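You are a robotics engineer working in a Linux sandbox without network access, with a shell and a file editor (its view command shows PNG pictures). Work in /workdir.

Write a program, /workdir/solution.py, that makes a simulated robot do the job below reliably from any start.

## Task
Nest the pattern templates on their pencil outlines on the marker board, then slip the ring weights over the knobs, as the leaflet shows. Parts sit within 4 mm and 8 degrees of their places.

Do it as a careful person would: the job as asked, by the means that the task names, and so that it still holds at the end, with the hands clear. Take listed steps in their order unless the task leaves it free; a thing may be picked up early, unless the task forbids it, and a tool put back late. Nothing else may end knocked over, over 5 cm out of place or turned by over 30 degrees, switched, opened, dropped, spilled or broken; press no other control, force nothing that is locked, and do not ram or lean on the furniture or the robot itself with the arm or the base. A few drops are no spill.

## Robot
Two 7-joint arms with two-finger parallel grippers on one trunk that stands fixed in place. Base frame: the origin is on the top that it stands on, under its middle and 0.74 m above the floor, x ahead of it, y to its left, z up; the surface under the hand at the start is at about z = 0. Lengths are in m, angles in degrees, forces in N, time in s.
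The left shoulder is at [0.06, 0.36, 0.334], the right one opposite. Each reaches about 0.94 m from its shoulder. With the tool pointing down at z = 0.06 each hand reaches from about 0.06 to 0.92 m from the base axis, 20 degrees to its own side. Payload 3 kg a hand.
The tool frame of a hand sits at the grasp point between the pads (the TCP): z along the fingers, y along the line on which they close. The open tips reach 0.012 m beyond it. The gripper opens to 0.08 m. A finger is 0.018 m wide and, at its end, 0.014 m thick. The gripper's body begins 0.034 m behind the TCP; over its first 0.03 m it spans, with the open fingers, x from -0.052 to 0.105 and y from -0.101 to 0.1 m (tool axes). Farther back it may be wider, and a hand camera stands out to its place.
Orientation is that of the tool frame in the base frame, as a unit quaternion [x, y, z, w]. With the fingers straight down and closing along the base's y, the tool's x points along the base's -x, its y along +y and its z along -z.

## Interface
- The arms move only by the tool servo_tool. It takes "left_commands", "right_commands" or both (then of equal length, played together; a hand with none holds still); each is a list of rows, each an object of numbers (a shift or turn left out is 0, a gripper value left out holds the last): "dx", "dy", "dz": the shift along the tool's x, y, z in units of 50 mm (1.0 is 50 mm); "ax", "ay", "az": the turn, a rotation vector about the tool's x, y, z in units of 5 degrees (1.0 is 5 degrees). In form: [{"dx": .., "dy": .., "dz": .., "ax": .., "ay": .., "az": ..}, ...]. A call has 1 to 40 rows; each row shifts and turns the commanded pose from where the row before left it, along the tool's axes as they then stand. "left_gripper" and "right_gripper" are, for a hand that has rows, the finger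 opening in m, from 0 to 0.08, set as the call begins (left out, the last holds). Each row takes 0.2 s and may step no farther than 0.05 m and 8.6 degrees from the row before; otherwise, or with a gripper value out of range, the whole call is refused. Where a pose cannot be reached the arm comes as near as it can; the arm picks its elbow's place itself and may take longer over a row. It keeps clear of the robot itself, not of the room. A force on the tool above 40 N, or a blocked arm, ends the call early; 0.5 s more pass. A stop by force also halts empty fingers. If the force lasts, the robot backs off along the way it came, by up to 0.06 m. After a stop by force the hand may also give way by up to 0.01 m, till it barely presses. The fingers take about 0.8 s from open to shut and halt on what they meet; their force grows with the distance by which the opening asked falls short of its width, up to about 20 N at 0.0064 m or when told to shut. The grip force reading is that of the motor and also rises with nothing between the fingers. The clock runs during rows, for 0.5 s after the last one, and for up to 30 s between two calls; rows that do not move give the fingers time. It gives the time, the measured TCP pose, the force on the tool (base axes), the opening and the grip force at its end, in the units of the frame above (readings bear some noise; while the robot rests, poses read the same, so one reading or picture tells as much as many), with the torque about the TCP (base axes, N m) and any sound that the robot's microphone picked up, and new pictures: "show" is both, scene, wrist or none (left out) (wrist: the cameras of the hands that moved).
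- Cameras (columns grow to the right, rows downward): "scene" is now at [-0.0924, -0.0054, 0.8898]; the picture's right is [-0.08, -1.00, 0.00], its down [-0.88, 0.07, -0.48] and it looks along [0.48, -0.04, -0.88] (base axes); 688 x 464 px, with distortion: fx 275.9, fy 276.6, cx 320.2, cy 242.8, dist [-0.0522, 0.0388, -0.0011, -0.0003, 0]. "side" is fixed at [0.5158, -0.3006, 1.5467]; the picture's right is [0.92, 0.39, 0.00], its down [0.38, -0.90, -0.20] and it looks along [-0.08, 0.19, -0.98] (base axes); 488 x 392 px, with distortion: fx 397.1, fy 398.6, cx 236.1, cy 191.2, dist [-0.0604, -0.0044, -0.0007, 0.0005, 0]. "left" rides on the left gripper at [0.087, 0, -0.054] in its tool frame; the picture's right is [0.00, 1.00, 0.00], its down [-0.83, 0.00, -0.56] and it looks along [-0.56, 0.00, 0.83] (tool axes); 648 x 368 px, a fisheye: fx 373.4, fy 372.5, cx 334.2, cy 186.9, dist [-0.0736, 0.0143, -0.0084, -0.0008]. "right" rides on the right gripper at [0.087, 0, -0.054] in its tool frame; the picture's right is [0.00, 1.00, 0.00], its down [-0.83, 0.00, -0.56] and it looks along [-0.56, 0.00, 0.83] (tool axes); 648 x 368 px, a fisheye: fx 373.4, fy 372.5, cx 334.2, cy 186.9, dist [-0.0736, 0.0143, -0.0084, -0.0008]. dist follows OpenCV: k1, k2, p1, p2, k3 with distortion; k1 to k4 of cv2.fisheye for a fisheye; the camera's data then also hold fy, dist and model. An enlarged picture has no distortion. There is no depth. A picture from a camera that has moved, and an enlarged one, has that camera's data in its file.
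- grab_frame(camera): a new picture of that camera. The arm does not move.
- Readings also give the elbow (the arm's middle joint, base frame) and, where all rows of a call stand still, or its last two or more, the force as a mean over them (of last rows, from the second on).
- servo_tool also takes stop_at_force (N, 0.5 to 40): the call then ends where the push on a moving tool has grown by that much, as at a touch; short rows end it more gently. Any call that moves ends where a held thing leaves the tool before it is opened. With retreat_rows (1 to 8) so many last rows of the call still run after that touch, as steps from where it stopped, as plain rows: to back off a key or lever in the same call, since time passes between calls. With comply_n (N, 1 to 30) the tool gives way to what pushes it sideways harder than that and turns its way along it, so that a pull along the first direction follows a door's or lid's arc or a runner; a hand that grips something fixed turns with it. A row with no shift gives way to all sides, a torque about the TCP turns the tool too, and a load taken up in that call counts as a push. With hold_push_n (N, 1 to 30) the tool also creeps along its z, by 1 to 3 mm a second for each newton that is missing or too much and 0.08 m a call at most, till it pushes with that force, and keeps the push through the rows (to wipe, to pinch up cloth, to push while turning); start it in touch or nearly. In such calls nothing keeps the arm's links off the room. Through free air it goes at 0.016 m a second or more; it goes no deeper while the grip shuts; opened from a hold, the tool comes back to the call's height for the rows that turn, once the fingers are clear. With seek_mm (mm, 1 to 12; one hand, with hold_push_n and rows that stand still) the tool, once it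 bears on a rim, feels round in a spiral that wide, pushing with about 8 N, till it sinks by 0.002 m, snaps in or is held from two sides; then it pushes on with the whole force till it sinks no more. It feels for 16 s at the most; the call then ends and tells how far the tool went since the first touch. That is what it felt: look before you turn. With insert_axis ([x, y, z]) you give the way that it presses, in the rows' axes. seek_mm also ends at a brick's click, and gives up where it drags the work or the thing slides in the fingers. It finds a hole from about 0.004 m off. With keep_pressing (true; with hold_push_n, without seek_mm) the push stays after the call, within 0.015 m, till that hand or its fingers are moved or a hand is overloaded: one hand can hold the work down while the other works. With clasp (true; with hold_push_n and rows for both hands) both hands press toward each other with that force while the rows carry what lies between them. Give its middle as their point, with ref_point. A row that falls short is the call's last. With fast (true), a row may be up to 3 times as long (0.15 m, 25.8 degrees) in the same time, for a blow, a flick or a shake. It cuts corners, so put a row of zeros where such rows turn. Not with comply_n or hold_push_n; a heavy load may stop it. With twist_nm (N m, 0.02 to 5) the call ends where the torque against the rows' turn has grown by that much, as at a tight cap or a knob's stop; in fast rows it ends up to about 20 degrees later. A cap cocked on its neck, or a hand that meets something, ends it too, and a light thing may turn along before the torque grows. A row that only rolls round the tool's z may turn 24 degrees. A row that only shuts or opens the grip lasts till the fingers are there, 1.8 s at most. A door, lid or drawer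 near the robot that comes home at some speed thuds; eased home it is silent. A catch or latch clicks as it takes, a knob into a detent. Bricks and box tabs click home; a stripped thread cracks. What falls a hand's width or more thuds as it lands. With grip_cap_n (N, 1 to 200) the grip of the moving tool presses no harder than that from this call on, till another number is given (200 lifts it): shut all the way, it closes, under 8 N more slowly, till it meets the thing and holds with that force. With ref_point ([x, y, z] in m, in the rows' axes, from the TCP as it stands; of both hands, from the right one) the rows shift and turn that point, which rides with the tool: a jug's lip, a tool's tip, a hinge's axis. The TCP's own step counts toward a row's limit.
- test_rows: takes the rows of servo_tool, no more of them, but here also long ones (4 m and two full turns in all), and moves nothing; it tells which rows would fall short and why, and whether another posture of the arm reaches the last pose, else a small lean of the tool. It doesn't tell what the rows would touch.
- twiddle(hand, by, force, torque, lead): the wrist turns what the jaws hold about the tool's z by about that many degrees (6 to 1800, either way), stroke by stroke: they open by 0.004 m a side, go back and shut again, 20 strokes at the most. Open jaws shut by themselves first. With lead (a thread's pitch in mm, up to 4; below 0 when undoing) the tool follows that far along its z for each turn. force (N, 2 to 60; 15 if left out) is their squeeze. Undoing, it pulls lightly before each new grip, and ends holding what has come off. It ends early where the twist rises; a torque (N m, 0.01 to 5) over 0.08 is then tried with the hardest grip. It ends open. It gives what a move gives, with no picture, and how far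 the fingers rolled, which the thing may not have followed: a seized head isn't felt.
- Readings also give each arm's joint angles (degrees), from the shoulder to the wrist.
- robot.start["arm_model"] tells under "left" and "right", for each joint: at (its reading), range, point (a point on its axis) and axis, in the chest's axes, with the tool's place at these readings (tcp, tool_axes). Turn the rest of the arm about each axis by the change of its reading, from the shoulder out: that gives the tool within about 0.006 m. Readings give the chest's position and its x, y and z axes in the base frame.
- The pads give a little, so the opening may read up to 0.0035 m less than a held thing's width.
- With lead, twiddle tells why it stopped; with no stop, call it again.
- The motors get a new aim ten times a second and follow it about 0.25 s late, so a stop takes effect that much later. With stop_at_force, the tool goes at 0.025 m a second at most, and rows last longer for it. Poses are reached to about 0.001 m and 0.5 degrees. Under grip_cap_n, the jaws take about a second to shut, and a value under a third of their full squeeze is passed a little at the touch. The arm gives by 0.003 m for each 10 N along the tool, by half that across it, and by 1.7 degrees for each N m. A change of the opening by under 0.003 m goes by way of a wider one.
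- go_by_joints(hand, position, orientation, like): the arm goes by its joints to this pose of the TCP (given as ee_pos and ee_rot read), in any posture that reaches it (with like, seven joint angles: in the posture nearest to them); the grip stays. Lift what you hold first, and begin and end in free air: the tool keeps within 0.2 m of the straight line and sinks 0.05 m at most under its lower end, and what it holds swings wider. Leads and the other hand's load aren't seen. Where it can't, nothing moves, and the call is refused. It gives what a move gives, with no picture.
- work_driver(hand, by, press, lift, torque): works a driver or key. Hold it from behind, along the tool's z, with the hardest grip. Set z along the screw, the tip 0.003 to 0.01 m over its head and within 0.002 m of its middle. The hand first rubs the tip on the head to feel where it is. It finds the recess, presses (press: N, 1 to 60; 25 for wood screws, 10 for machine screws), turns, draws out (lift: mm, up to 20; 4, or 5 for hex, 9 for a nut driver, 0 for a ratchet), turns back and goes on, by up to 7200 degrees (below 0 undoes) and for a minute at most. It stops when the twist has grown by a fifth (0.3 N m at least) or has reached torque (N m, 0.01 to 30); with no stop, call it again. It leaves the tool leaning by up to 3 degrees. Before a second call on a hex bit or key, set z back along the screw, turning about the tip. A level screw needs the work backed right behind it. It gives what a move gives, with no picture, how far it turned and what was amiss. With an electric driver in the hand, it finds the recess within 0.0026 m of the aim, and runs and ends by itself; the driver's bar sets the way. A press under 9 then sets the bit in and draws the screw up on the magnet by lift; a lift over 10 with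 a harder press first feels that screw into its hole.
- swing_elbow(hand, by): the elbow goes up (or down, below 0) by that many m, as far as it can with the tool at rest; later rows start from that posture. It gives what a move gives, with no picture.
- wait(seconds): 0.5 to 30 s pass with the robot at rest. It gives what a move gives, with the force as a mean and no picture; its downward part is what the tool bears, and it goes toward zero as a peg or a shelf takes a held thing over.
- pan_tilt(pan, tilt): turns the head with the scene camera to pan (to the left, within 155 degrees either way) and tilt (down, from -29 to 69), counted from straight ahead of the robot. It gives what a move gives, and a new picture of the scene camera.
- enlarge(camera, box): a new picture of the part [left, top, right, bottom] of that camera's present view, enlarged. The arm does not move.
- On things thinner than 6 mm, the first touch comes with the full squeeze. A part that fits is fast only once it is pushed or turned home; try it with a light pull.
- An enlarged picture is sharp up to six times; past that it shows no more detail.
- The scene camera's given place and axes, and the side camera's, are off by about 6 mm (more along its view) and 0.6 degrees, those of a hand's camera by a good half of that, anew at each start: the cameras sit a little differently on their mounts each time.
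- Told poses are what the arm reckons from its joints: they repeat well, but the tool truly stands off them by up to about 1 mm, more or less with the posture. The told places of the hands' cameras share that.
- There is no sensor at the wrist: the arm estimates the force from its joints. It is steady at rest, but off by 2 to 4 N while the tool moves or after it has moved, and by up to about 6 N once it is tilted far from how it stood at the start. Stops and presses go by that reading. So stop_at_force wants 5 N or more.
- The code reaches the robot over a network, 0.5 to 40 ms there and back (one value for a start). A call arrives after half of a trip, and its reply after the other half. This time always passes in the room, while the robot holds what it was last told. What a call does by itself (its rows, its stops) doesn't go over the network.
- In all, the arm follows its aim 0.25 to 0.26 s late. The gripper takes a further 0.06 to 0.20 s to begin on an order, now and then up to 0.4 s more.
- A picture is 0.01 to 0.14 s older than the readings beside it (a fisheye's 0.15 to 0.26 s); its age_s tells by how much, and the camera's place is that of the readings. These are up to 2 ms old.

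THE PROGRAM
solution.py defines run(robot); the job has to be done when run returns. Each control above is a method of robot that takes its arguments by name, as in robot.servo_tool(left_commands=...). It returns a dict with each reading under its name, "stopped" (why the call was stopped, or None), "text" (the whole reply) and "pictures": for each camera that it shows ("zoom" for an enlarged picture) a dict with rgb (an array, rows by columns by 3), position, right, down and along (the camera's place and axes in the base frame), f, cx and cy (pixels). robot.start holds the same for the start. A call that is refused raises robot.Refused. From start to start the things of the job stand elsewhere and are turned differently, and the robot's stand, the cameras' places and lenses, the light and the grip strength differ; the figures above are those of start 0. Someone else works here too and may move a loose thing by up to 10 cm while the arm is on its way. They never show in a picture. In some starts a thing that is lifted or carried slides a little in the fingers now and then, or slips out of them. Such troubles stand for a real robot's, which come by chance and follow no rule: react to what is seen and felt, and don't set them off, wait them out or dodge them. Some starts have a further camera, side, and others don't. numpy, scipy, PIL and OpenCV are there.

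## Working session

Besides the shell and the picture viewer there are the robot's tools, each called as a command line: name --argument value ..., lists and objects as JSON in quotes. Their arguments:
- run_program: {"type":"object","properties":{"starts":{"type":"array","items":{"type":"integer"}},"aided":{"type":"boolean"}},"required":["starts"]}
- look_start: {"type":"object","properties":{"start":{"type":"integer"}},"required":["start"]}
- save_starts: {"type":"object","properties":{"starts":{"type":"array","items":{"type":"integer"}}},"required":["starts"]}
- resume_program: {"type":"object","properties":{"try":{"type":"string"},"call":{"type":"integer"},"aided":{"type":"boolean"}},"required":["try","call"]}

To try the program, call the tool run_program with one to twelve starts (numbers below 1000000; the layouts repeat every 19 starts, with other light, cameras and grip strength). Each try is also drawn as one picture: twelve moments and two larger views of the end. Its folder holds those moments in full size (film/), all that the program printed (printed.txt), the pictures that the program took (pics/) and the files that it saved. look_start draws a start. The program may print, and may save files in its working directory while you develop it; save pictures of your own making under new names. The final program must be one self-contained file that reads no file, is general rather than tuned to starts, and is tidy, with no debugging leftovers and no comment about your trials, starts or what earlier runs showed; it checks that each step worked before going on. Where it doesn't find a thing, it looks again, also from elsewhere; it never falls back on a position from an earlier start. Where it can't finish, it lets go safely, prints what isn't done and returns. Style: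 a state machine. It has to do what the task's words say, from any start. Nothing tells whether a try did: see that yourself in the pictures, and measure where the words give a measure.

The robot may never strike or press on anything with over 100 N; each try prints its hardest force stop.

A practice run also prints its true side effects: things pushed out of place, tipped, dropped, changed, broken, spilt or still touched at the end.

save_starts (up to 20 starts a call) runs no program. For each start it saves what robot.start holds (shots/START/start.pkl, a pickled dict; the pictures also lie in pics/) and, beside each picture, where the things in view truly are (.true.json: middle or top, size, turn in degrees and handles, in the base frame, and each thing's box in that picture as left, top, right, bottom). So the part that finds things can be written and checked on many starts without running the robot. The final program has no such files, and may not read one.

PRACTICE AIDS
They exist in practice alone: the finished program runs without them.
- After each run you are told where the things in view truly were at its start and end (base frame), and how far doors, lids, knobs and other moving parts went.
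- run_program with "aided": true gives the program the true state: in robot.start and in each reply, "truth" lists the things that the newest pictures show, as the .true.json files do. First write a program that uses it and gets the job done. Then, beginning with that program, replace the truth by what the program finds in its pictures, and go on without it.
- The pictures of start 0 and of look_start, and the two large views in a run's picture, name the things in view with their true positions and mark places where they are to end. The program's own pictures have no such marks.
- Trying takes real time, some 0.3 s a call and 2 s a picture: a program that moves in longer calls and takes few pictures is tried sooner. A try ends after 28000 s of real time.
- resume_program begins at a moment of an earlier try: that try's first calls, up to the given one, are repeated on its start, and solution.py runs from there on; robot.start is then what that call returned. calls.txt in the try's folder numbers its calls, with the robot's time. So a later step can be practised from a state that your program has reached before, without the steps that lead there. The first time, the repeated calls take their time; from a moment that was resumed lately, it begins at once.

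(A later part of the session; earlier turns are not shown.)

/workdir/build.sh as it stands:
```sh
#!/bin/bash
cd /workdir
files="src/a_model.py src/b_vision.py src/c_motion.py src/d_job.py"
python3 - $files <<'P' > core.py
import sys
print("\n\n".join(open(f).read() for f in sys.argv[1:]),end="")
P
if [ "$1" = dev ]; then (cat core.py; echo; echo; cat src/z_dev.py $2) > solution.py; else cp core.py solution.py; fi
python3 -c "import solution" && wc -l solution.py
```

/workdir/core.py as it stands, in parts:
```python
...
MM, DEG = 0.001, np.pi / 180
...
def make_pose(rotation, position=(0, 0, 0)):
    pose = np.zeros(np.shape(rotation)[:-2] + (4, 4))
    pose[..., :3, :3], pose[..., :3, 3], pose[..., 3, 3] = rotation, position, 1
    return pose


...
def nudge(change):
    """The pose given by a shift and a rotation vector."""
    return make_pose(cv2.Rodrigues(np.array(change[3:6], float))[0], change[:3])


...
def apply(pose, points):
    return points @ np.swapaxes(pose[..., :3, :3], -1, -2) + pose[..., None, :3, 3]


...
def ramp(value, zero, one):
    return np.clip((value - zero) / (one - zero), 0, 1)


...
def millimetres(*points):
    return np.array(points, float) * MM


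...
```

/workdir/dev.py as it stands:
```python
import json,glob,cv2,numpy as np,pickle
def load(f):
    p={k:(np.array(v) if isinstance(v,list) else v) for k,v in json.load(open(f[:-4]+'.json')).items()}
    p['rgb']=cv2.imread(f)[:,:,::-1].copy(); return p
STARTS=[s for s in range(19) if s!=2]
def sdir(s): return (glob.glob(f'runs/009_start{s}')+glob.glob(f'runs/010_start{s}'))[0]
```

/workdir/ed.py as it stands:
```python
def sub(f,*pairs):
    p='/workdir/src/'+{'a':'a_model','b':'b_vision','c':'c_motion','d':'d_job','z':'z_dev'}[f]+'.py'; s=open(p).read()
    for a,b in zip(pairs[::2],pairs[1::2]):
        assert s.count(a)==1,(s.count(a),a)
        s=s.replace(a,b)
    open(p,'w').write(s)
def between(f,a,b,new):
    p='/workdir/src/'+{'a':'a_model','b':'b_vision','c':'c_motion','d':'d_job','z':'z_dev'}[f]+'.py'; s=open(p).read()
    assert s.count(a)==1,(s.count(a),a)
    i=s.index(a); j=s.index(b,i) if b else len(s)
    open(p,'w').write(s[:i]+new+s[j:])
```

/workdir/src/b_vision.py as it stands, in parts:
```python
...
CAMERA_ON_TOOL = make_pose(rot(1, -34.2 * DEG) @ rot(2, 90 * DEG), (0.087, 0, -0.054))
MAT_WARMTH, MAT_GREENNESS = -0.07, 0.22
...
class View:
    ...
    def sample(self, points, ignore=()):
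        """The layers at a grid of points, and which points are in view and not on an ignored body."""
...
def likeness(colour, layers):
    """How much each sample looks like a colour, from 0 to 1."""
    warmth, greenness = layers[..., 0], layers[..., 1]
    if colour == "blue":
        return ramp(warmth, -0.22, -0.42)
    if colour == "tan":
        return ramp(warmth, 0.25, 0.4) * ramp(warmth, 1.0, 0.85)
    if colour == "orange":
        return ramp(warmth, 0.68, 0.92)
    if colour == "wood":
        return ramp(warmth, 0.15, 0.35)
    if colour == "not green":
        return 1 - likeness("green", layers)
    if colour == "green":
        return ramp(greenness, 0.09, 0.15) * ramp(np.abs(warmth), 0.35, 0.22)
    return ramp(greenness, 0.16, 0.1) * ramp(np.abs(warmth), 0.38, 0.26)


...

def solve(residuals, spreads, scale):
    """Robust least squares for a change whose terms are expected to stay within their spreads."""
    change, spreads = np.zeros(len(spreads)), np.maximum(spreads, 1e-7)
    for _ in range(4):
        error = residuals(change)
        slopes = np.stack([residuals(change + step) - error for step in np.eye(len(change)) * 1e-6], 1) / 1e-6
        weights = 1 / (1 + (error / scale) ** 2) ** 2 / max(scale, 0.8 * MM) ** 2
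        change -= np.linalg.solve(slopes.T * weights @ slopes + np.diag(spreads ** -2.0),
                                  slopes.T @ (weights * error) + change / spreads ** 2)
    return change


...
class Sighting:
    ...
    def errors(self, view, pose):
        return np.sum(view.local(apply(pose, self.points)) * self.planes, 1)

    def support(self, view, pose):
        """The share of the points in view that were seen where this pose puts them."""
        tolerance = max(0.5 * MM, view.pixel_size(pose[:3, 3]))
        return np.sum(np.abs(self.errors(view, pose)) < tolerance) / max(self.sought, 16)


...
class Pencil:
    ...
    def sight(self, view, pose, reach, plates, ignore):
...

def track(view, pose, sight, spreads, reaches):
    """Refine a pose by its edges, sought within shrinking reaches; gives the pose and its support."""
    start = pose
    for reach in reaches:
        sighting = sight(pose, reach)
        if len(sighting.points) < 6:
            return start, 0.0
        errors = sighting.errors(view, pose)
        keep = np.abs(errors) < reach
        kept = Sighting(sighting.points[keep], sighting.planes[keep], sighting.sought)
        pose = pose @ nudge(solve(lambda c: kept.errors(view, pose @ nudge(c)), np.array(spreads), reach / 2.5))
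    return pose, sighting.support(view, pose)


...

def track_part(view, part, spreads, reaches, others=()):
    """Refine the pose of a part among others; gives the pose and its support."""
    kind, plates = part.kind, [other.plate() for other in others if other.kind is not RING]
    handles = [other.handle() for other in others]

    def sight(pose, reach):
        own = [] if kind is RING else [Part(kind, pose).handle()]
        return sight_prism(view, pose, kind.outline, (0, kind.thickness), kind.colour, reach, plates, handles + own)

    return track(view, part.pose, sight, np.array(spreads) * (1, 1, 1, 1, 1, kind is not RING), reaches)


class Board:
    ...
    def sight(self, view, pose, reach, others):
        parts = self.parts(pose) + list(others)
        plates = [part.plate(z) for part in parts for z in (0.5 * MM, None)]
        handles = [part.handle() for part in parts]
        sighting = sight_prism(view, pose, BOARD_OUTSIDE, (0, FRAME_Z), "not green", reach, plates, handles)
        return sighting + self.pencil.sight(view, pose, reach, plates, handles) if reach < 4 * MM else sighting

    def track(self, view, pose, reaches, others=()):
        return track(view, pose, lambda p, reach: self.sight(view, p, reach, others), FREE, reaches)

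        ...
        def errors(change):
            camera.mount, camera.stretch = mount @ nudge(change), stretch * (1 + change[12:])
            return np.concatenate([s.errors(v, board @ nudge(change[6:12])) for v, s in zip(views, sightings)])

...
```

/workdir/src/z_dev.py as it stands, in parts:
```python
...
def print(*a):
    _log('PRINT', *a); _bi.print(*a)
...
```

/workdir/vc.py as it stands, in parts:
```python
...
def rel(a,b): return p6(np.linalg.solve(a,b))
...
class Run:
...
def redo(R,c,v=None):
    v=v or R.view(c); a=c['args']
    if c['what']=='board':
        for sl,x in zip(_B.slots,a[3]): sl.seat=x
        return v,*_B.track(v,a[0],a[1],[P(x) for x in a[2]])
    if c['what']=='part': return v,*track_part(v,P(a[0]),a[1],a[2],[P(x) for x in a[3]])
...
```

View /tmp/a.png

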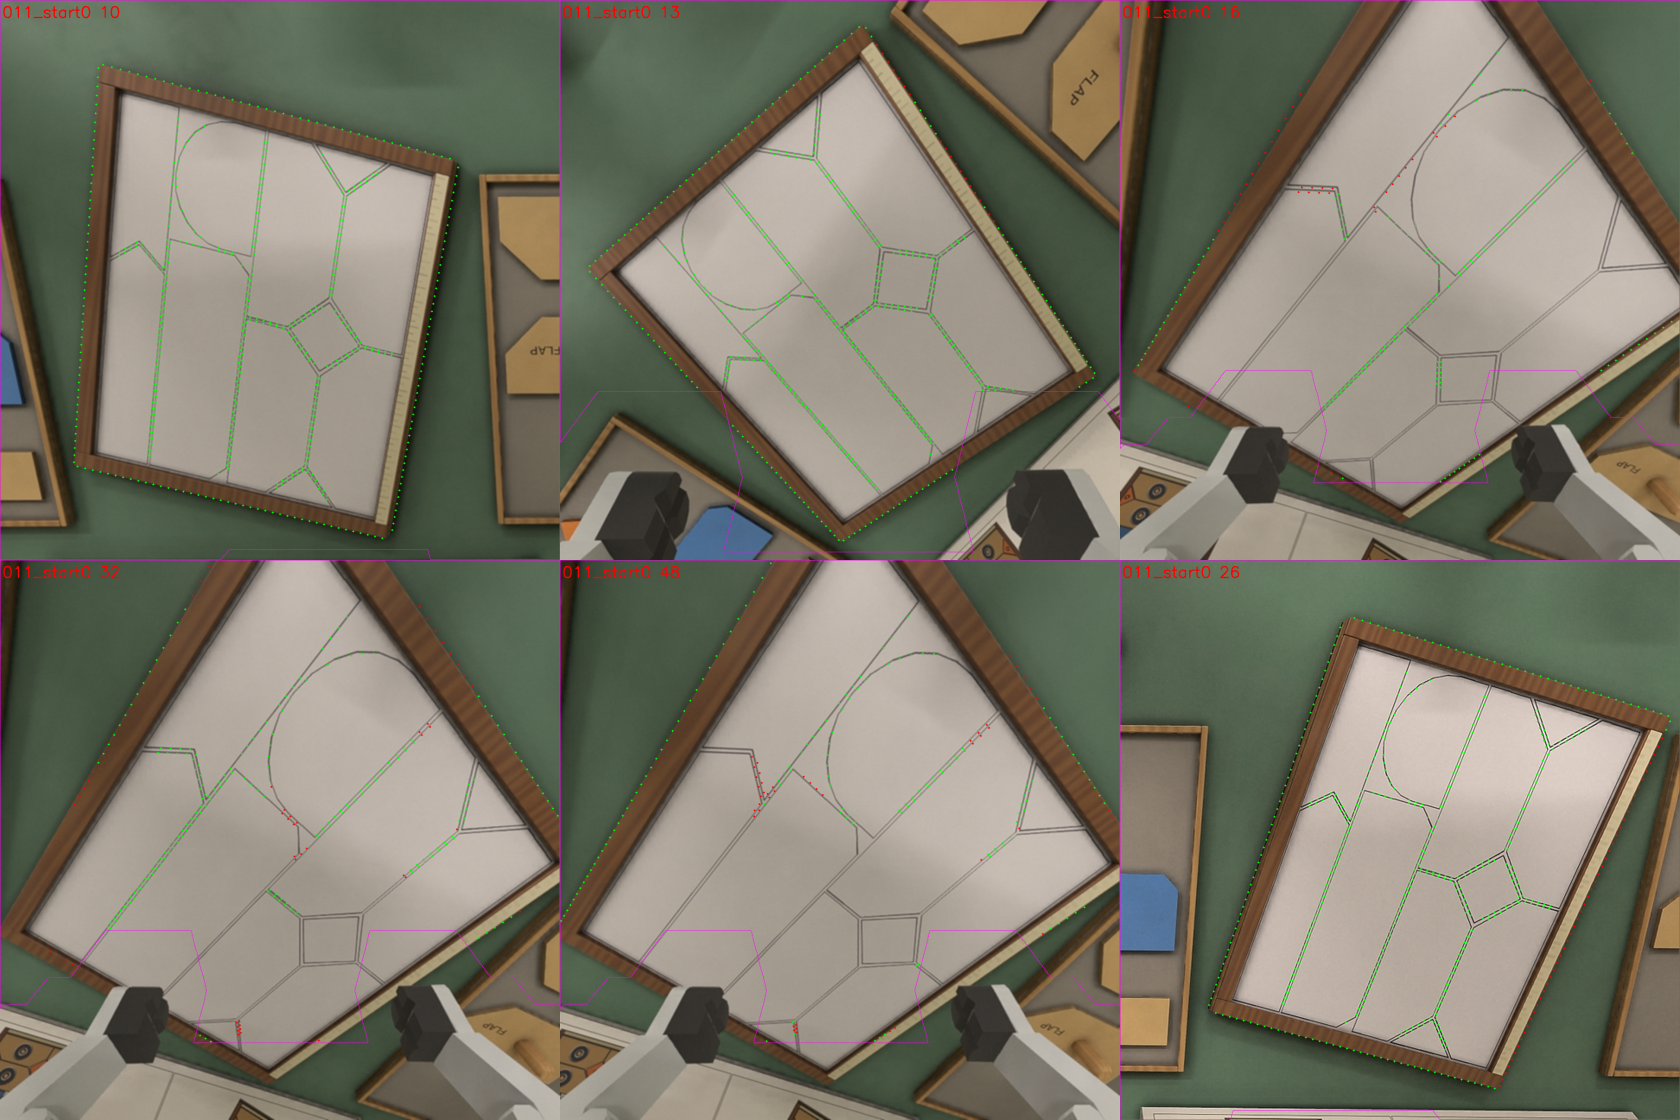

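```bash
cd /workdir && python3 - <<'E'
from ed import *
between('b','def track(view, pose','def track_part','''def track(view, start, sight, spreads, reaches):
    """Refine a pose by its edges, sought within shrinking reaches; gives the pose and its support."""
    change = np.zeros(6)
    for reach in reaches:
        sighting = sight(start @ nudge(change), reach)
        if len(sighting.points) < 6:
            return start, 0.0
        change = solve(lambda c: sighting.errors(view, start @ nudge(c)), spreads, reach / 2.5, change)
    return start @ nudge(change), sighting.support(view, start @ nudge(change))


LEVEL = (0.02, 0.02, 0, 0, 0, 20 * DEG)
NEARLY_LEVEL = (0.02, 0.02, 0.01, 0.4 * DEG, 0.4 * DEG, 20 * DEG)
FREE = (0.02, 0.02, 3 * MM, 3 * DEG, 3 * DEG, 20 * DEG)
ROUGH = millimetres(18, 12, 8, 5, 3, 2, 1.2)
COARSE, FINE = ROUGH[2:], ROUGH[4:]


''')
sub('b','def solve(residuals, spreads, scale):','def solve(residuals, spreads, scale, guess=0.0):','change, spreads = np.zeros(len(spreads)),','change, spreads = np.zeros(len(spreads)) + guess,',
 'others), FREE, reaches)','others), NEARLY_LEVEL, reaches)','if reach < 4 * MM else','if reach < 9 * MM else',
 'return ramp(greenness, 0.09, 0.15) * ramp(np.abs(warmth), 0.35, 0.22)','return ramp(greenness, 0.09, 0.15) * ramp(np.abs(warmth - MAT_WARMTH), 0.28, 0.18)')
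E
./build.sh dev; python3 vc.py 011_0 10 13 16 32 48 26
python3 - <<'E'
from vc import *
R=Run('011_0')
for n in (13,26):
    c=max([c for c in R.cases if c['n']==n],key=lambda c:c['args'][-1]); v,p,s=redo(R,c)
    for q in ((0,-.12,.013),(0,-.132,0),(0,.12,.013),(0,.14,0),(0,.05,.009)):
        print(q,v.sample(apply(p,np.array([[q]])+np.linspace(-.05,.05,20)[:,None]*(1,0,0)))[0].mean((0,1)))
E
```

```text
1554 solution.py
10 board 1.0 592 592 [338.08   7.96   8.06   0.12   0.08 165.57]
13 board 1.0 551 551 [334.33   7.1    6.7    0.29  -0.06 165.61]
16 board 0.97 427 442 [335.14  10.6    7.11  -0.11   0.22 165.57]
32 board 0.96 441 455 [335.38  10.6    7.2   -0.1    0.22 165.55]
48 board 0.97 442 458 [335.39  10.67   7.15  -0.1    0.21 165.57]
26 board 0.92 590 592 [331.58  13.24  -4.34   0.01  -0.16 164.91]
(0, -0.12, 0.013) [0.22 0.1  4.98]
(0, -0.132, 0) [-0.01  0.23  3.75]
(0, 0.12, 0.013) [0.63 0.03 4.21]
(0, 0.14, 0) [-0.06  0.21  4.33]
(0, 0.05, 0.009) [0.   0.02 5.07]
(0, -0.12, 0.013) [0.23 0.1  5.08]
(0, -0.132, 0) [0.23 0.1  5.08]
(0, 0.12, 0.013) [0.67 0.04 4.29]
(0, 0.14, 0) [-0.06  0.22  4.45]
(0, 0.05, 0.009) [0.01 0.02 5.18]
```

```bash
cd /workdir && echo 'MOST_SETBACKS_IN_A_ROW = 1' > /tmp/quick.py && ./build.sh dev /tmp/quick.py
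```

```text
1555 solution.py
```

run_program --starts '[0,1]'

```text
start 0: the program ran to its end; ended at 260 s after 201 calls; force stops 0; side effects: none; picture: runs/012_start0/film.png
truly, at the start (base frame, m): marker board middle [0.334, 0.011, 0.007], turned 165.0 degrees; pocket flap template middle [0.634, 0.416, 0.015], turned 94.0 degrees; pocket flap template middle [0.275, 0.268, 0.021], turned 90.0 degrees; diamond gusset template middle [0.271, -0.285, 0.021], turned -4.0 degrees; vent gusset template middle [0.177, -0.43, 0.015], turned 125.0 degrees; vent gusset template middle [0.277, -0.423, 0.021], turned 57.0 degrees; pocket flap template middle [0.362, 0.422, 0.021], turned 90.0 degrees; pocket flap template middle [0.362, 0.268, 0.021], turned -90.0 degrees; cuff template middle [0.368, -0.272, 0.021], turned -90.0 degrees; zip guard template middle [0.587, -0.449, 0.015], turned 87.0 degrees; placket template middle [0.457, -0.268, 0.021], turned -90.0 degrees; sleeve tab template middle [0.4, -0.544, 0.015], turned -161.0 degrees; ring weight middle [0.453, 0.459, 0.013], turned -90.0 degrees; ring weight middle [0.267, 0.449, 0.013], turned -86.0 degrees; ring weight middle [0.464, 0.56, 0.007], turned -76.0 degrees; ring weight middle [0.452, 0.371, 0.013], turned 1.0 degrees
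truly, at the end (base frame, m): marker board middle [0.334, 0.011, 0.007], turned 165.0 degrees; pocket flap template middle [0.421, 0.075, 0.024], turned -15.0 degrees; pocket flap template middle [0.275, 0.268, 0.021], turned 90.0 degrees; diamond gusset template middle [0.271, -0.285, 0.021], turned -3.0 degrees; vent gusset template middle [0.177, -0.43, 0.015], turned 125.0 degrees; vent gusset template middle [0.465, 0.03, 0.024], turned -14.0 degrees; pocket flap template middle [0.362, 0.422, 0.021], turned 90.0 degrees; pocket flap template middle [0.289, 0.108, 0.024], turned -14.0 degrees; cuff template middle [0.368, -0.272, 0.021], turned -90.0 degrees; zip guard template middle [0.587, -0.449, 0.015], turned 87.0 degrees; placket template middle [0.457, -0.268, 0.021], turned -90.0 degrees; sleeve tab template middle [0.4, -0.544, 0.015], turned -161.0 degrees; ring weight middle [0.453, 0.459, 0.013], turned -90.0 degrees; ring weight middle [0.267, 0.449, 0.013], turned -86.0 degrees; ring weight middle [0.464, 0.56, 0.007], turned -76.0 degrees; ring weight middle [0.452, 0.371, 0.013], turned 1.0 degrees
SET_DOWN: the right arm did not finish its move (stopped in row 3 (right hand): the held thing left the tool; the commanded pose is now the measured one)
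RELEASE: the vent gusset does not sit in its place
Not done: vent gusset (step 3), vent gusset (step 3), diamond gusset (step 3), pocket flap (step 4), pocket flap (step 4), zip guard (step 5), cuff (step 5), sleeve tab (step 6), placket (step 6), ring weight (step 7), ring weight (step 7), ring weight (step 7), ring weight (step 7), ring weight (step 7)

start 1: the program ran to its end; ended at 155 s after 119 calls; force stops 0; side effects: none; picture: runs/012_start1/film.png
truly, at the start (base frame, m): marker board middle [0.355, -0.09, 0.007], turned -90.0 degrees; pocket flap template middle [0.275, 0.322, 0.021], turned -90.0 degrees; pocket flap template middle [0.194, 0.155, 0.015], turned 89.0 degrees; diamond gusset template middle [0.167, -0.208, 0.015], turned 9.0 degrees; vent gusset template middle [0.135, -0.605, 0.015], turned -70.0 degrees; vent gusset template middle [0.555, -0.496, 0.015], turned 27.0 degrees; pocket flap template middle [0.393, 0.357, 0.021], turned -175.0 degrees; pocket flap template middle [0.362, 0.168, 0.021], turned -90.0 degrees; cuff template middle [0.368, -0.372, 0.021], turned -90.0 degrees; zip guard template middle [0.358, -0.522, 0.021], turned -170.0 degrees; placket template middle [0.457, -0.368, 0.021], turned -90.0 degrees; sleeve tab template middle [0.457, -0.522, 0.021], turned -90.0 degrees; ring weight middle [0.435, 0.207, 0.013], turned -159.0 degrees; ring weight middle [0.521, 0.212, 0.007], turned 158.0 degrees; ring weight middle [0.641, 0.276, 0.007], turned -58.0 degrees; ring weight middle [0.287, 0.211, 0.013], turned -117.0 degrees
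truly, at the end (base frame, m): marker board middle [0.355, -0.09, 0.007], turned -90.0 degrees; pocket flap template middle [0.275, 0.322, 0.021], turned -90.0 degrees; pocket flap template middle [0.279, -0.024, 0.024], turned 87.0 degrees; diamond gusset template middle [0.167, -0.208, 0.015], turned 9.0 degrees; vent gusset template middle [0.135, -0.605, 0.015], turned -70.0 degrees; vent gusset template middle [0.555, -0.496, 0.015], turned 27.0 degrees; pocket flap template middle [0.393, 0.357, 0.021], turned -175.0 degrees; pocket flap template middle [0.362, 0.168, 0.021], turned -90.0 degrees; cuff template middle [0.368, -0.372, 0.021], turned -90.0 degrees; zip guard template middle [0.358, -0.522, 0.021], turned -170.0 degrees; placket template middle [0.457, -0.368, 0.021], turned -90.0 degrees; sleeve tab template middle [0.457, -0.522, 0.021], turned -90.0 degrees; ring weight middle [0.435, 0.207, 0.013], turned -159.0 degrees; ring weight middle [0.521, 0.212, 0.007], turned 158.0 degrees; ring weight middle [0.641, 0.276, 0.007], turned -58.0 degrees; ring weight middle [0.287, 0.211, 0.013], turned -117.0 degrees
SET_DOWN: the pocket flap does not go into its place
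CARRY: the pocket flap cannot be set down as it is held
Not done: pocket flap (step 2), pocket flap (step 2), vent gusset (step 3), vent gusset (step 3), diamond gusset (step 3), pocket flap (step 4), pocket flap (step 4), zip guard (step 5), cuff (step 5), sleeve tab (step 6), placket (step 6), ring weight (step 7), ring weight (step 7), ring weight (step 7), ring weight (step 7), ring weight (step 7)
```

```bash
cd /workdir; cat > lg.sh <<'E'
#!/bin/bash
# compact log: lg.sh 012_0 [from] [to]
awk -v a=${2:-0} -v b=${3:-99999} '{n=substr($0,2,4)+0; if(n>=a&&n<=b) print}' /workdir/runs/${1/_/_start}/log.txt | sed -E 's/^\[ *([0-9]+) [^]]*\]/\1/; s/ +/ /g; s/\[ /[/g; s/ \]/]/g; s/ at \[.*//' 
E
chmod +x lg.sh; ./lg.sh 012_0 | grep -v ' go ' | cut -c1-170
```

```text
0 RAISE_HANDS
1 arrival [1. 0.2 -0.] [-0. -0.11 0.]
2 arrival [0.7 -0.7 0.4] [0. 0. 0.]
4 SURVEY
10 board v10 sup 1.00 d [-8.43 1.99 8.37] [0.11 0.08 -0.47]
10 board v10 sup 0.33 d [8.44 -1.76 7.98] [-0.12 -0.16 -0.47]
10 board [338.03 3.29 0.] [0. 0. 165.53] leaflet [538. 7. 0.] [0. 0. -0.27] table [755.95 622.93] 2
10 CALIBRATE
11 arrival [0.4 -0.4 0.6] [-0.2 -0.03 -0.22]
13 board v13 sup 1.00 d [4.56 -2.63 6.76] [0.29 -0.05 0.07]
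16 board v16 sup 0.97 d [4.59 -6.42 7.04] [-0.1 0.22 0.04]
19 board v19 sup 0.94 d [7.88 -4.42 7.21] [0.05 -0.37 0.01]
22 board v22 sup 0.97 d [7.77 -7.03 7.2] [-0.34 -0.09 0.04]
22 CAL [333.24 10.36 -0.] [0. -0. 165.72] err 0.04 mount [-0.42 -4.1 5.96] [0.14 0.31 -0.03] [0.1 0.07]
22 CALIBRATE
27 board v27 sup 0.94 d [3.47 3.26 -3.62] [0.06 -0.02 -0.75]
30 board v30 sup 0.93 d [0.37 -2.92 -4.47] [0.16 -0.25 -0.78]
33 board v33 sup 0.94 d [-0.95 4.24 -4.22] [-0.03 0.14 -0.79]
34 arrival [-0.16 0.58 -0.4] [-0.26 -0.09 0.05]
36 board v36 sup 0.95 d [-4.26 0.52 -4.5] [-0.12 0.06 -0.83]
36 CAL [333.89 9.68 0.] [-0. -0. 165.1] err 0.05 mount [-3.4 2.35 -2.78] [-0.36 0.09 -0.12] [0.02 0.03]
36 SURVEY
44 board v44 sup 1.00 d [1.99 2.07 -0.32] [-0.04 -0.11 -0.34]
44 board v44 sup 0.26 d [-2.03 -2.06 -0.61] [0.08 0.03 -0.34]
44 board [335.55 10.71 0.] [0. 0. 165.66] leaflet [534. 8. 0.] [0. 0. 0.] table [742. 624.] 2
44 FIND_PARTS
48 recognise v48 tan [364. 242.5] 1.00 ('pocket flap', '[362.5 268. 3.] [0. 0. -90.]')
48 track v48 pocket flap sup 0.97 d [0.93 0.01 0.] [0. -0. 0.27]
48 track v48 pocket flap sup 0.47 d [-0.93 -0.03 0.] [-0. 0. 0.16]
50 recognise v50 tan [276.5 247.5] 1.00 ('pocket flap', '[276.5 267. 3.] [0. 0. 90.]')
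50 track v50 pocket flap sup 0.63 d [0.02 1.32 0.] [0. 0. 0.25]
50 track v50 pocket flap sup 0.25 d [0.07 -1.37 0.] [-0. -0. 0.32]
52 recognise v52 tan [631.5 395.] 0.98 ('pocket flap', '[630. 417.5 3.] [0. 0. 96.]')
52 track v52 pocket flap sup 1.00 d [-1.33 -1.78 0.] [-0. -0. -2.31]
52 track v52 pocket flap sup 0.47 d [1.26 1.75 0.] [0. -0. -2.26]
54 recognise v54 tan [361.5 397.5] 1.00 ('pocket flap', '[363. 421.5 3.] [0. 0. 90.]')
54 track v54 pocket flap sup 0.96 d [0.07 1.34 0.] [-0. -0. 0.25]
54 track v54 pocket flap sup 0.47 d [-0.05 -1.4 0.] [0. -0. 0.25]
56 recognise v56 black [454. 460.] 0.89 ('ring weight', '[451. 458. 3.] [0. 0. 0.]')
56 track v56 ring weight sup 0.56 d [1.8 1.07 -0.] [-0. -0. 0.]
58 recognise v58 black [279. 457.5] 0.83 ('ring weight', '[269. 448.5 3.] [0. 0. 0.]')
58 track v58 ring weight sup 0.54 d [-2.47 -0.26 -0.] [0. 0. 0.]
60 recognise v60 black [466.5 377.5] 0.92 ('ring weight', '[451.5 372.5 3.] [0. 0. 0.]')
60 track v60 ring weight sup 0.48 d [0.67 -1.47 -0.] [-0. -0. 0.]
64 recognise v64 blue [369. -227.5] 0.99 ('cuff', '[367.5 -274. 3.] [0. 0. -90.]')
64 track v64 cuff sup 1.00 d [-1.01 1.22 0.] [0. 0. -0.33]
64 track v64 cuff sup 0.82 d [1.01 -1.21 0.] [-0. -0. -0.33]
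66 recognise v66 blue [364. -555.] 0.96 ('sleeve tab', '[397. -546. 3.] [0. 0. -162.]')
66 track v66 sleeve tab sup 0.92 d [-0.91 -0.72 0.] [-0. 0. 0.29]
66 track v66 sleeve tab sup 0.74 d [-1.36 0.72 -0.] [-0. 0. 0.32]
68 recognise v68 blue [591.5 -425.] 0.95 ('zip guard', '[584. -450.5 3.] [0. 0. 84.]')
68 track v68 zip guard sup 0.92 d [-0.5 -0.91 0.] [-0. -0. 2.85]
68 track v68 zip guard sup 0.22 d [-0.48 1.62 -0.] [-0. 0. 2.16]
70 recognise v70 tan [456.5 -325.] 1.00 ('placket', '[458. -269.5 3.] [0. 0. -90.]')
70 track v70 placket sup 1.00 d [-0. 0.13 0.] [0. 0. -0.33]
70 track v70 placket sup 0.75 d [5.01 -0.17 0.] [-0. -0. -0.32]
72 recognise v72 orange [284. -287.5] 0.92 ('diamond gusset', '[272. -285.5 3.] [0. 0. 84.]')
72 track v72 diamond gusset sup 1.00 d [0.24 0.66 -0.] [-0. 0. 2.21]
74 recognise v74 orange [179. -430.] 0.90 ('vent gusset', '[176. -426. 3.] [0. 0. 126.]')
74 track v74 vent gusset sup 0.95 d [0.39 0.78 0.] [0. 0. -1.18]
74 track v74 vent gusset sup 0.03 d [-0.23 4.74 -0.] [0. 0. 0.17]
76 recognise v76 orange [271.5 -412.5] 0.91 ('vent gusset', '[278.5 -419.5 3.] [0. 0. 54.]')
76 track v76 vent gusset sup 1.00 d [-0.31 -0.48 0.] [0. -0. 3.]
76 track v76 vent gusset sup 0.08 d [-1.24 -1.23 0.] [-0. 0. -3.48]
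76 LOOSE 11 ['cuff', 'diam', 'plac', 'pock', 'pock', 'pock', 'pock', 'slee', 'vent', 'vent', 'zip ']
76 CHOOSE
76 PLAN pocket flap left cost 0.64 lean 0 from [633.76 416.52 0.] to [422.36 73.67] slot [-6. 29. -0. 121. -0. 30. -32.]
76 APPROACH
80 track v80 pocket flap sup 1.00 d [-1.96 -0.27 0.] [-0. 0. 0.16]
80 track v80 pocket flap sup 0.45 d [2.02 0.24 0.] [0. -0. 0.17]
80 GRASP
81 arrival [0.82 0.62 0.] [-0.22 0.05 0.09]
83 CARRY
84 arrival [0.13 -0.46 -0.68] [-0.03 0.19 -0.02]
85 SET_DOWN
87 track v87 pocket flap sup 0.97 d [0.32 -1.19 -0.21] [0.49 0.07 0.24]
87 board v87 sup 0.68 d [2.15 1.51 0.11] [-0.01 -0.03 0.04]
87 LOAD vs goal [2.25 0.26 44.1] [0.58 0.05 0.43] misfit 2.55 w 13.4
90 track v90 pocket flap sup 1.00 d [-0.2 0.22 -0.04] [-0.19 -0.12 -0.12]
90 board v90 sup 0.55 d [2.14 1.6 0.5] [0.07 -0.15 0.06]
90 LOAD vs goal [-0.32 0.5 10.25] [-0.26 -0.16 -0.33] misfit 0.95 w 13.4
91 arrival [-0.79 0.1 0.06] [0.06 0.25 -0.03]
94 track v94 pocket flap sup 0.95 d [0.51 -1.48 -0.3] [0.48 0.35 -0.17]
94 board v94 sup 0.50 d [1.83 1.83 0.38] [0.1 -0.17 0.06]
94 LOAD vs goal [1.12 -0.62 -0.24] [0.25 0.16 -0.03] misfit 1.31 w 13.4
96 arrival [-0.71 0.37 0.74] [0.27 0.13 0.03]
99 track v99 pocket flap sup 1.00 d [0.09 0.77 0.12] [-0.18 -0.21 0.54]
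99 board v99 sup 0.49 d [1.96 1.69 0.36] [0.12 -0.16 0.04]
99 LOAD vs goal [0.03 0.55 1.33] [-0.41 -0.13 0.53] misfit 1.20 w 13.4
104 track v104 pocket flap sup 0.93 d [0.05 -0.71 -0.43] [0.24 0.25 -0.31]
104 board v104 sup 0.51 d [1.95 1.61 0.34] [0.11 -0.15 0.05]
104 LOAD vs goal [0.21 -0.46 -0.12] [0.25 0.31 -0.26] misfit 0.84 w 13.4
104 RELEASE
106 arrival [-0.06 -0.78 0.4] [-0.04 0.11 0.]
108 board v108 sup 0.63 d [2.13 1.61 0.3] [0.09 -0.14 0.02]
108 track v108 pocket flap sup 0.96 d [-0.12 1.05 -0.] [0. -0. -0.26]
108 SEAT pocket flap [-0.12 1.05 -0.] [0. -0. -0.26] misfit 1.36
108 CHOOSE
108 PLAN pocket flap right cost 0.69 lean 12 from [362.24 267.8 6.] to [289.63 107.61] slot [60. 45. 3. 91. 15. 45. 81.]
108 APPROACH
115 track v115 pocket flap sup 1.00 d [1.47 -0.13 -0.] [-0. 0. -0.48]
115 track v115 pocket flap sup 0.50 d [-1.36 0.1 -0.] [0. -0. -0.56]
115 GRASP
116 arrival [-0.68 0.51 -0.3] [0.21 0.08 -0.36]
118 arrival [0.06 -0.24 0.73] [-0. 0. -0.]
118 CARRY
119 SET_DOWN
121 track v121 pocket flap sup 0.87 d [-0.85 -0.48 -0.11] [-0.52 -0.22 -0.03]
121 board v121 sup 0.99 d [1.66 1.52 0.16] [0.25 0.1 -0.65]
121 LOAD vs goal [-0.21 0.08 44.51] [-0.23 -0.13 0.46] misfit 0.97 w 13.4
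122 arrival [-0.1 -0.3 0.8] [0.01 -0.09 -0.07]
124 track v124 pocket flap sup 0.94 d [0.4 -0.07 0.03] [0.26 0.07 -0.08]
124 board v124 sup 0.98 d [1.52 1.65 0.19] [0.37 0.25 -0.61]
124 LOAD vs goal [0.73 -0.12 9.86] [0.47 0.19 -0.05] misfit 0.73 w 13.4
125 arrival [0.53 0.36 -0.68] [-0.18 0.03 0.1]
128 track v128 pocket flap sup 1.00 d [-0.07 0.16 0.18] [-0.33 0.07 0.08]
128 board v128 sup 1.00 d [1.53 1.61 0.29] [0.35 0.26 -0.68]
128 LOAD vs goal [0.25 1. 0.73] [-0.15 -0.07 0.51] misfit 1.63 w 13.4
129 arrival [-0.31 0.08 1.16] [0.2 0.09 0.13]
130 arrival [0.21 -0.07 -0.49] [-0.1 0.49 -0.04]
133 track v133 pocket flap sup 1.00 d [-0.7 -0.42 0.33] [0.5 -0.62 -0.26]
133 board v133 sup 0.94 d [1.58 1.75 0.18] [0.32 0.24 -0.61]
133 LOAD vs goal [-0.37 -0.34 0.9] [0.62 -0.79 -0.35] misfit 0.83 w 13.4
134 arrival [0.22 0. 1.06] [0. 0. -0.]
135 arrival [-0.81 -0.01 0.2] [-0.19 -0.02 0.31]
138 track v138 pocket flap sup 0.87 d [0.52 0.19 -0.71] [0.42 0.46 0.42]
138 board v138 sup 0.94 d [1.8 1.58 0.12] [0.34 0.23 -0.62]
138 LOAD vs goal [0.54 -0.1 0.49] [0.59 0.35 0.61] misfit 0.99 w 13.4
138 RELEASE
140 arrival [0.38 -0.42 -0.43] [0. 0. 0.]
142 board v142 sup 0.95 d [1.66 1.63 -0.21] [0.33 0.16 -0.57]
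142 track v142 pocket flap sup 0.74 d [0.07 -0.06 0.] [0. 0. -0.25]
142 SEAT pocket flap [0.07 -0.06 0.] [0. 0. -0.25] misfit 0.40
142 CHOOSE
142 PLAN vent gusset right cost 3.06 lean 12 from [278.94 -419.76 6.] to [471.48 29.63] slot [-40. 11. -1. 160. -136. -17. -151.]
142 APPROACH
147 track v147 vent gusset sup 1.00 d [-0.95 -0.36 -0.] [0. 0. -0.06]
147 track v147 vent gusset sup 0.00 d [-0. 0. 0.] [0. 0. 0.]
147 GRASP
148 arrival [0.09 -0. -0.64] [0.35 -0.22 -0.14]
150 CARRY
152 SET_DOWN
154 track v154 vent gusset sup 0.97 d [0.77 -1.25 -0.62] [0.14 0.19 -0.11]
154 board v154 sup 0.97 d [1.89 0.76 0.03] [0.05 -0.08 -0.6]
154 LOAD vs goal [2.21 0.47 43.88] [0.37 -0.12 0.41] misfit 2.52 w 9.3
155 servo_tool stopped in row 3 (right hand): the held thing left the tool; the commanded pose is now the measured one ['stopped in row 3 (right hand): the held thing lef
155 arrival [2.66 -0.61 -11.79] [-0.11 -0.37 0.08]
155 PRINT SET_DOWN: the right arm did not finish its move (stopped in row 3 (right hand): the held thing left the tool; the commanded pose is now the measured one)
155 RECOVER
158 arrival [-0.28 0.72 0.15] [-0.11 0. -0.01]
158 SURVEY
166 board v166 sup 0.90 d [-2.96 -11.81 -0.73] [-0.18 0.07 -0.91]
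166 board v166 sup 0.35 d [3.02 11.59 -1.28] [-0.18 -0.02 -0.9]
166 board [335.71 10.2 0.] [0. 0. 165.09] leaflet [534. 9. 0.] [0. 0. 0.] table [742. 624.] 2
166 FIND_PARTS
170 recognise v170 orange [471.5 32.5] 0.89 ('vent gusset', '[469.5 27.5 3.] [0. 0. -18.]')
170 track v170 vent gusset sup 0.94 d [1.13 -0.96 0.] [0. 0. 0.07]
170 track v170 vent gusset sup 0.00 d [-0. -0. 0.] [0. 0. -0.]
172 recognise v172 black [461.5 380.] 0.93 ('ring weight', '[451.5 373. 3.] [0. 0. 0.]')
172 track v172 ring weight sup 0.46 d [0.43 -2.05 -0.] [0. -0. 0.]
174 recognise v174 black [276.5 455.] 0.83 ('ring weight', '[268.5 448. 3.] [0. 0. 0.]')
174 track v174 ring weight sup 0.52 d [-2.14 0.08 -0.] [0. 0. 0.]
176 recognise v176 black [456.5 472.5] 0.90 ('ring weight', '[450.5 458.5 3.] [0. 0. 0.]')
176 track v176 ring weight sup 0.50 d [2.04 0.44 -0.] [-0. -0. 0.]
178 LOOSE 9 ['cuff', 'diam', 'plac', 'pock', 'pock', 'slee', 'vent', 'vent', 'zip ']
178 CHOOSE
178 PLAN vent gusset right cost 0.06 lean 12 from [468.52 30.36 8.8] to [471.81 27.78] slot [45. 26. -1. 131. -0. 10. -178.]
178 APPROACH
182 track v182 vent gusset sup 1.00 d [-0.77 -2.18 -0.] [0. 0. -0.98]
182 track v182 vent gusset sup 0.11 d [0.93 -0.02 -0.] [-0. 0. -21.01]
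182 GRASP
183 arrival [0.26 0.34 -0.2] [0.32 0.25 -0.08]
185 CARRY
186 SET_DOWN
188 track v188 vent gusset sup 1.00 d [0.2 -0.82 0.01] [-0.04 0.01 -0.11]
188 board v188 sup 0.78 d [2.24 0.86 -0.4] [-0. -0. 0.]
188 LOAD vs goal [2.3 0.5 44.32] [-0.13 0.02 -0.02] misfit 2.36 w 9.4
189 arrival [-0.01 0.38 -0.63] [-0.05 -0.12 0.01]
191 track v191 vent gusset sup 1.00 d [0.29 0.16 0.] [-0.02 0.01 0.04]
191 board v191 sup 1.00 d [1.82 0.85 -0.45] [-0. -0. -0.]
191 LOAD vs goal [0.14 -0.29 10.67] [-0.15 0.03 0.03] misfit 0.33 w 9.4
195 track v195 vent gusset sup 0.91 d [0.14 0.69 0.02] [-0.04 0.01 -0.23]
195 board v195 sup 1.00 d [1.86 -0. 0.12] [-0. 0. -0.02]
195 LOAD vs goal [-0.03 -0.23 -0.29] [-0.28 -0.04 -0.2] misfit 0.29 w 9.4
195 RELEASE
199 board v199 sup 0.81 d [2.05 1.85 2.31] [-0.01 0.03 0.33]
199 track v199 vent gusset sup 0.95 d [1.04 1.75 0.] [-0. 0. 0.03]
199 SEAT vent gusset False
199 PRINT RELEASE: the vent gusset does not sit in its place
199 LET_GO
199 WITHDRAW
201 PRINT Not done: vent gusset (step 3), vent gusset (step 3), diamond gusset (step 3), pocket flap (step 4), pocket flap (step 4), zip guard (step 5), cuff (step 5), sl
```

```bash
cd /workdir && cat > t10.py <<'E'
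from vc import *
R=Run(sys.argv[1]); a,b=int(sys.argv[2]),int(sys.argv[3])
def T(r,s): return make_pose(Rotation.from_quat(r[s+'_ee_rot']).as_matrix(),r[s+'_ee_pos'])
cmd={s:T(R.start,s) for s in('left','right')}; side='left'
for i,(name,k,r) in enumerate(R.ok,1):
    x=''
    if name=='go_by_joints': side=k['hand']; cmd[side]=make_pose(Rotation.from_quat(k['orientation']).as_matrix(),k['position'])
    if name=='servo_tool':
        side='left' if 'left_commands' in k else 'right'; old=cmd[side]
        for row in k[side+'_commands']:
            v=np.array([row.get(n,0) for n in('dx','dy','dz','ax','ay','az')])*([.05]*3+[5*DEG]*3); cmd[side]=cmd[side]@nudge(v)
        x=f"{len(k[side+'_commands'])} rows {rel(old,cmd[side])}"
        if r['stopped']: cmd[side]=T(r,side)
    if not a<=i<=b: continue
    if name=='enlarge':
        p=r['pictures']['zoom']; s=k['camera']
        print(i,'  cam ',round(r.get('t',0),1),rel(cmd[s],make_pose(Rotation.from_matrix(np.c_[p['right'],p['down'],p['along']]).as_matrix(),p['position'])@np.linalg.inv(CAMERA_ON_TOOL)), rel(T(r,s),make_pose(Rotation.from_matrix(np.c_[p['right'],p['down'],p['along']]).as_matrix(),p['position'])@np.linalg.inv(CAMERA_ON_TOOL)) if s+'_ee_pos' in r else rel(T(last,s),make_pose(Rotation.from_matrix(np.c_[p['right'],p['down'],p['along']]).as_matrix(),p['position'])@np.linalg.inv(CAMERA_ON_TOOL)))
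    else: print(i,name[:5],side[0],round(r['t'],1),rel(cmd[side],T(r,side)),np.array(r[side+'_force']).round(0),x); last=r
E
python3 t10.py 012_0 77 142 | sed -E 's/ +/ /g; s/\[ /[/g; s/ \]/]/g'
```

```text
77 servo l 101.8 [-0.25 0.18 0.09 0.09 -0.13 0.13] [-2. 1. 1.] 3 rows [0. -0. -0. -0. 0. -0.]
78 go_by l 104.2 [-0.49 -0.22 0.3 0.16 0.2 -0.18] [-1. 0. 2.] 
79 wait l 105.2 [-0.4 -0.27 0. 0.25 0.06 -0.29] [-1. 1. 2.] 
80 cam 0 [-0.58 -0.5 0.17 0.27 0.11 -0.26] [-0.18 -0.23 0.17 0.02 0.05 0.04]
81 servo l 108.0 [0.46 0.13 -0. 0.03 0.11 -0.21] [0. -0. 1.] 11 rows [-0.86 -1.07 53. -0.25 -0.06 0.14]
82 servo l 109.5 [0.51 0.22 -0. 0.14 0.09 -0.21] [0. 0. 2.] 3 rows [-0. -0. -0. -0. 0. 0.]
83 servo l 111.6 [0.07 0.3 0.4 0.03 0.11 -0.21] [-1. -1. 0.] 7 rows [0.02 0.1 -53. -0. 0. 0.]
84 go_by l 113.6 [0.13 -0.46 -0.68 -0.03 0.19 -0.02] [-1. 1. 0.] 
85 go_by l 115.4 [-0.32 -0.2 -0. 0.11 -0.03 -0.23] [-0. 0. 1.] 
86 wait l 116.5 [-0.18 -0.2 -0.2 0.07 0.08 -0.23] [0. 1. 1.] 
87 cam 0 [-0.83 -0.32 -0.3 0.13 -0.02 -0.26] [-0.65 -0.12 -0.1 0.07 -0.1 -0.03]
88 servo l 118.4 [0.22 -0.29 -0.52 0.05 -0.09 -0.04] [-0. 0. 1.] 5 rows [-1.25 -1.97 34.11 -0.34 -0.47 0.43]
89 wait l 119.5 [0.08 -0.43 -0.62 0.05 -0.09 -0.04] [0. -0. 1.] 
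90 cam 0 [-0.66 -0.66 -0.65 0.07 -0.17 0.06] [-0.74 -0.23 -0.03 0.02 -0.08 0.1]
91 servo l 120.3 [-0.71 -0.33 -0.56 0.12 0.16 -0.07] [0. 0. 1.] 1 rows [-0.34 0.6 0.25 0.27 0.14 -0.33]
92 servo l 122.0 [0.36 0.19 -0.41 -0.15 0.01 -0.21] [-1. 0. 3.] 6 rows [0.82 -0.11 9.94 -0.06 -0.25 0.04]
93 wait l 123.0 [0.36 0.05 -0.41 -0.15 0.01 -0.21] [-1. 0. 3.] 
94 cam 0 [-0.42 0.23 -0.6 -0.14 -0.03 -0.14] [-0.78 0.17 -0.18 0.01 -0.05 0.07]
95 servo l 123.8 [0.5 -0.24 -0.17 -0.15 0.01 -0.21] [-1. -0. 1.] 1 rows [-0.03 0.02 -3.24 -0. 0. 0.]
96 servo l 124.6 [-0.21 0.13 0.57 0.11 0.15 -0.18] [-1. 0. 1.] 1 rows [-0.12 -1.09 -0.24 -0.27 -0.13 -0.03]
97 servo l 126.1 [-0.3 0.03 -0.5 0.04 -0.11 -0.16] [-0. 1. 1.] 5 rows [0.74 -0.39 2.26 -0.27 -0.13 -0.03]
98 wait l 127.1 [-0.3 0.03 -0.6 0.04 -0.11 -0.16] [-0. 1. 1.] 
99 cam 0 [-0.9 0.1 -0.63 0.05 -0.19 -0.09] [-0.6 0.07 -0.03 0.01 -0.08 0.07]
100 servo l 127.9 [-0.22 -0.04 -0.6 0.04 -0.11 -0.16] [-1. -0. 0.] 1 rows [-0.05 0.04 -3. 0. 0. -0.]
101 servo l 128.6 [-0.27 0.21 -0.02 0.1 -0.11 -0.22] [-1. -1. 1.] 1 rows [-0.63 0.43 1.33 0.33 0.28 0.53]
102 servo l 129.9 [0.08 0.32 -0.24 0.15 -0.11 -0.29] [-1. 0. 2.] 4 rows [0.09 -0.27 2.41 -0.05 0. 0.07]
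103 wait l 131.0 [0.08 0.18 -0.34 0.15 -0.11 -0.29] [-0. 0. 2.] 
104 cam 0 [-0.45 0.06 -0.28 0.1 -0.09 -0.2] [-0.53 -0.13 0.06 -0.05 0.02 0.09]
105 servo l 132.4 [0.08 0.18 -0.24 0.15 -0.11 -0.29] [-1. 0. 2.] 3 rows [-0. 0. -0. -0. 0. -0.]
106 servo l 133.7 [0.1 -0.48 0.15 0.11 -0.01 -0.29] [-1. -0. 1.] 4 rows [-0.5 0.27 -44.2 -0. 0. -0.]
107 wait l 134.8 [0.03 -0.13 0.26 0.15 -0.11 -0.29] [-1. 0. 0.] 
108 cam 0 [-0.8 -0.43 0.09 0.12 -0.11 -0.19] [-0.84 -0.31 -0.17 -0.03 0. 0.1]
109 servo r 138.2 [0.35 0.18 0.21 0.09 0.2 0.13] [-1. -1. -1.] 3 rows [-0. 0. -0. 0. 0. -0.]
110 go_by l 141.1 [0.15 -0.1 0.46 0.25 -0.13 -0.07] [-2. 1. 1.] 
111 servo l 142.8 [0.02 -0.2 0.51 0.25 -0.02 -0.07] [-2. 1. 0.] 3 rows [0. -0. -0. 0. 0. -0.]
112 go_by r 145.4 [0.61 -0.01 0.25 0.08 -0.04 -0.01] [0. -1. -1.] 
113 go_by r 146.8 [0.3 -0.17 0.01 0.22 0.05 0.13] [-0. -0. 1.] 
114 wait r 147.8 [0.31 -0.39 -0.09 0.11 0.08 0.11] [-0. -0. 0.] 
115 cam 0 [-0.12 -1.65 0.34 0.18 0.08 0.17] [-0.42 -1.26 0.43 0.07 -0.01 0.06]
116 servo r 150.4 [-0.31 0.01 -0.37 0.32 0.17 -0.24] [-1. -0. 0.] 10 rows [-10.75 -0.84 45.92 -0.21 -0.08 0.36]
117 servo r 151.9 [-0.71 -0.02 -0.25 0.18 -0.17 0.22] [-0. -0. 0.] 3 rows [-0. 0. -0. -0. 0. 0.]
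118 servo r 153.6 [-0.51 -0.07 0.51 0.18 -0.17 0.22] [0. -0. -2.] 6 rows [9.57 -0.07 -46.01 -0. 0. 0.]
119 go_by r 156.0 [0.2 0.22 -0.37 -0.11 0.08 0.26] [-1. -0. -2.] 
120 wait r 157.0 [0.07 0.15 -0.09 -0.05 -0.03 0.15] [-1. -1. -2.] 
121 cam 0 [0.78 0.14 0.88 -0.04 0.09 0.17] [0.71 -0.01 0.97 0.01 0.12 0.01]
122 servo r 159.2 [-0.04 -0.14 0.71 -0.04 -0.12 0.08] [-0. -1. -2.] 6 rows [-6.86 -0.43 33.81 -0.32 -0.14 0.41]
123 wait r 160.2 [-0.05 -0.21 0.4 -0.04 -0.12 0.08] [-0. -1. -2.] 
124 cam 0 [0.58 -0.61 1.25 -0.13 -0.08 0.17] [0.64 -0.4 0.85 -0.08 0.05 0.09]
125 servo r 161.1 [0.48 0.15 -0.28 -0.23 -0.09 0.18] [-0. -1. -2.] 1 rows [0.2 0.77 -0.08 0.4 0.32 0.03]
126 servo r 163.0 [-0.27 0.26 -1.13 -0.06 -0.19 -0.15] [-1. -2. 1.] 7 rows [-2.58 -0.35 10.47 0.18 -0.03 -0.1]
127 wait r 164.0 [-0.34 0.33 -1.15 -0.12 -0.34 -0.16] [-1. -2. 2.] 
128 cam 0 [0.08 0. -0.27 -0.07 -0.24 -0.14] [0.43 -0.33 0.87 0.05 0.1 0.01]
129 servo r 164.8 [-0.64 0.4 0.01 0.08 -0.25 -0.03] [-1. -1. -2.] 1 rows [0.6 -0.01 -2.94 -0. 0. -0.]
130 servo r 165.6 [-0.43 0.33 -0.47 -0.02 0.24 -0.07] [-1. -1. -2.] 1 rows [1.17 -0.42 -0.24 -0.43 -0.19 0.35]
131 servo r 167.1 [-0.22 0.12 -0.96 0.04 0.04 -0.05] [-0. -1. 1.] 5 rows [-0.83 0.07 3.43 0.09 -0.49 0.04]
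132 wait r 168.1 [-0.22 0.12 -0.96 0.04 0.04 -0.05] [-0. -1. 1.] 
133 cam 0 [0.61 -0.24 -0.3 0.01 0.15 -0.08] [0.82 -0.36 0.66 -0.03 0.11 -0.03]
134 servo r 168.9 [0. 0.13 0.1 0.04 0.04 -0.05] [-0. -1. -2.] 1 rows [0.59 -0.01 -2.94 -0. 0. -0.]
135 servo r 169.6 [-0.81 0.11 0.3 -0.15 0.02 0.26] [-1. -0. -1.] 1 rows [-1.19 -0.27 -0.3 -0.31 0.93 -0.41]
136 servo r 171.1 [-0.09 0.26 -1.22 -0.1 -0.16 0.08] [-0. -1. -0.] 5 rows [0.18 -0.01 2.74 0.19 0.02 -0.31]
137 wait r 172.2 [-0.34 0.25 -0.76 -0.1 -0.16 0.08] [-1. -0. 0.] 
138 cam 0 [0.35 0.28 0.19 -0.08 -0.11 0.09] [0.69 0.02 0.95 0.02 0.05 0.01]
139 servo r 173.8 [-0.44 0.4 -0.27 -0.1 -0.16 0.08] [-0. -0. -1.] 3 rows [0. 0. -0. -0. 0. -0.]
140 servo r 175.1 [0.06 -0.09 -0.68 -0.1 -0.16 0.08] [-1. 0. -0.] 4 rows [9.19 0.13 -43.23 -0. 0. -0.]
141 wait r 176.2 [-0.05 -0.02 -0.5 -0.1 -0.16 0.08] [-1. 0. -0.] 
142 cam 0 [0.71 -0.2 0.59 -0.1 -0.09 0.1] [0.76 -0.19 1.09 0. 0.07 0.02]
```

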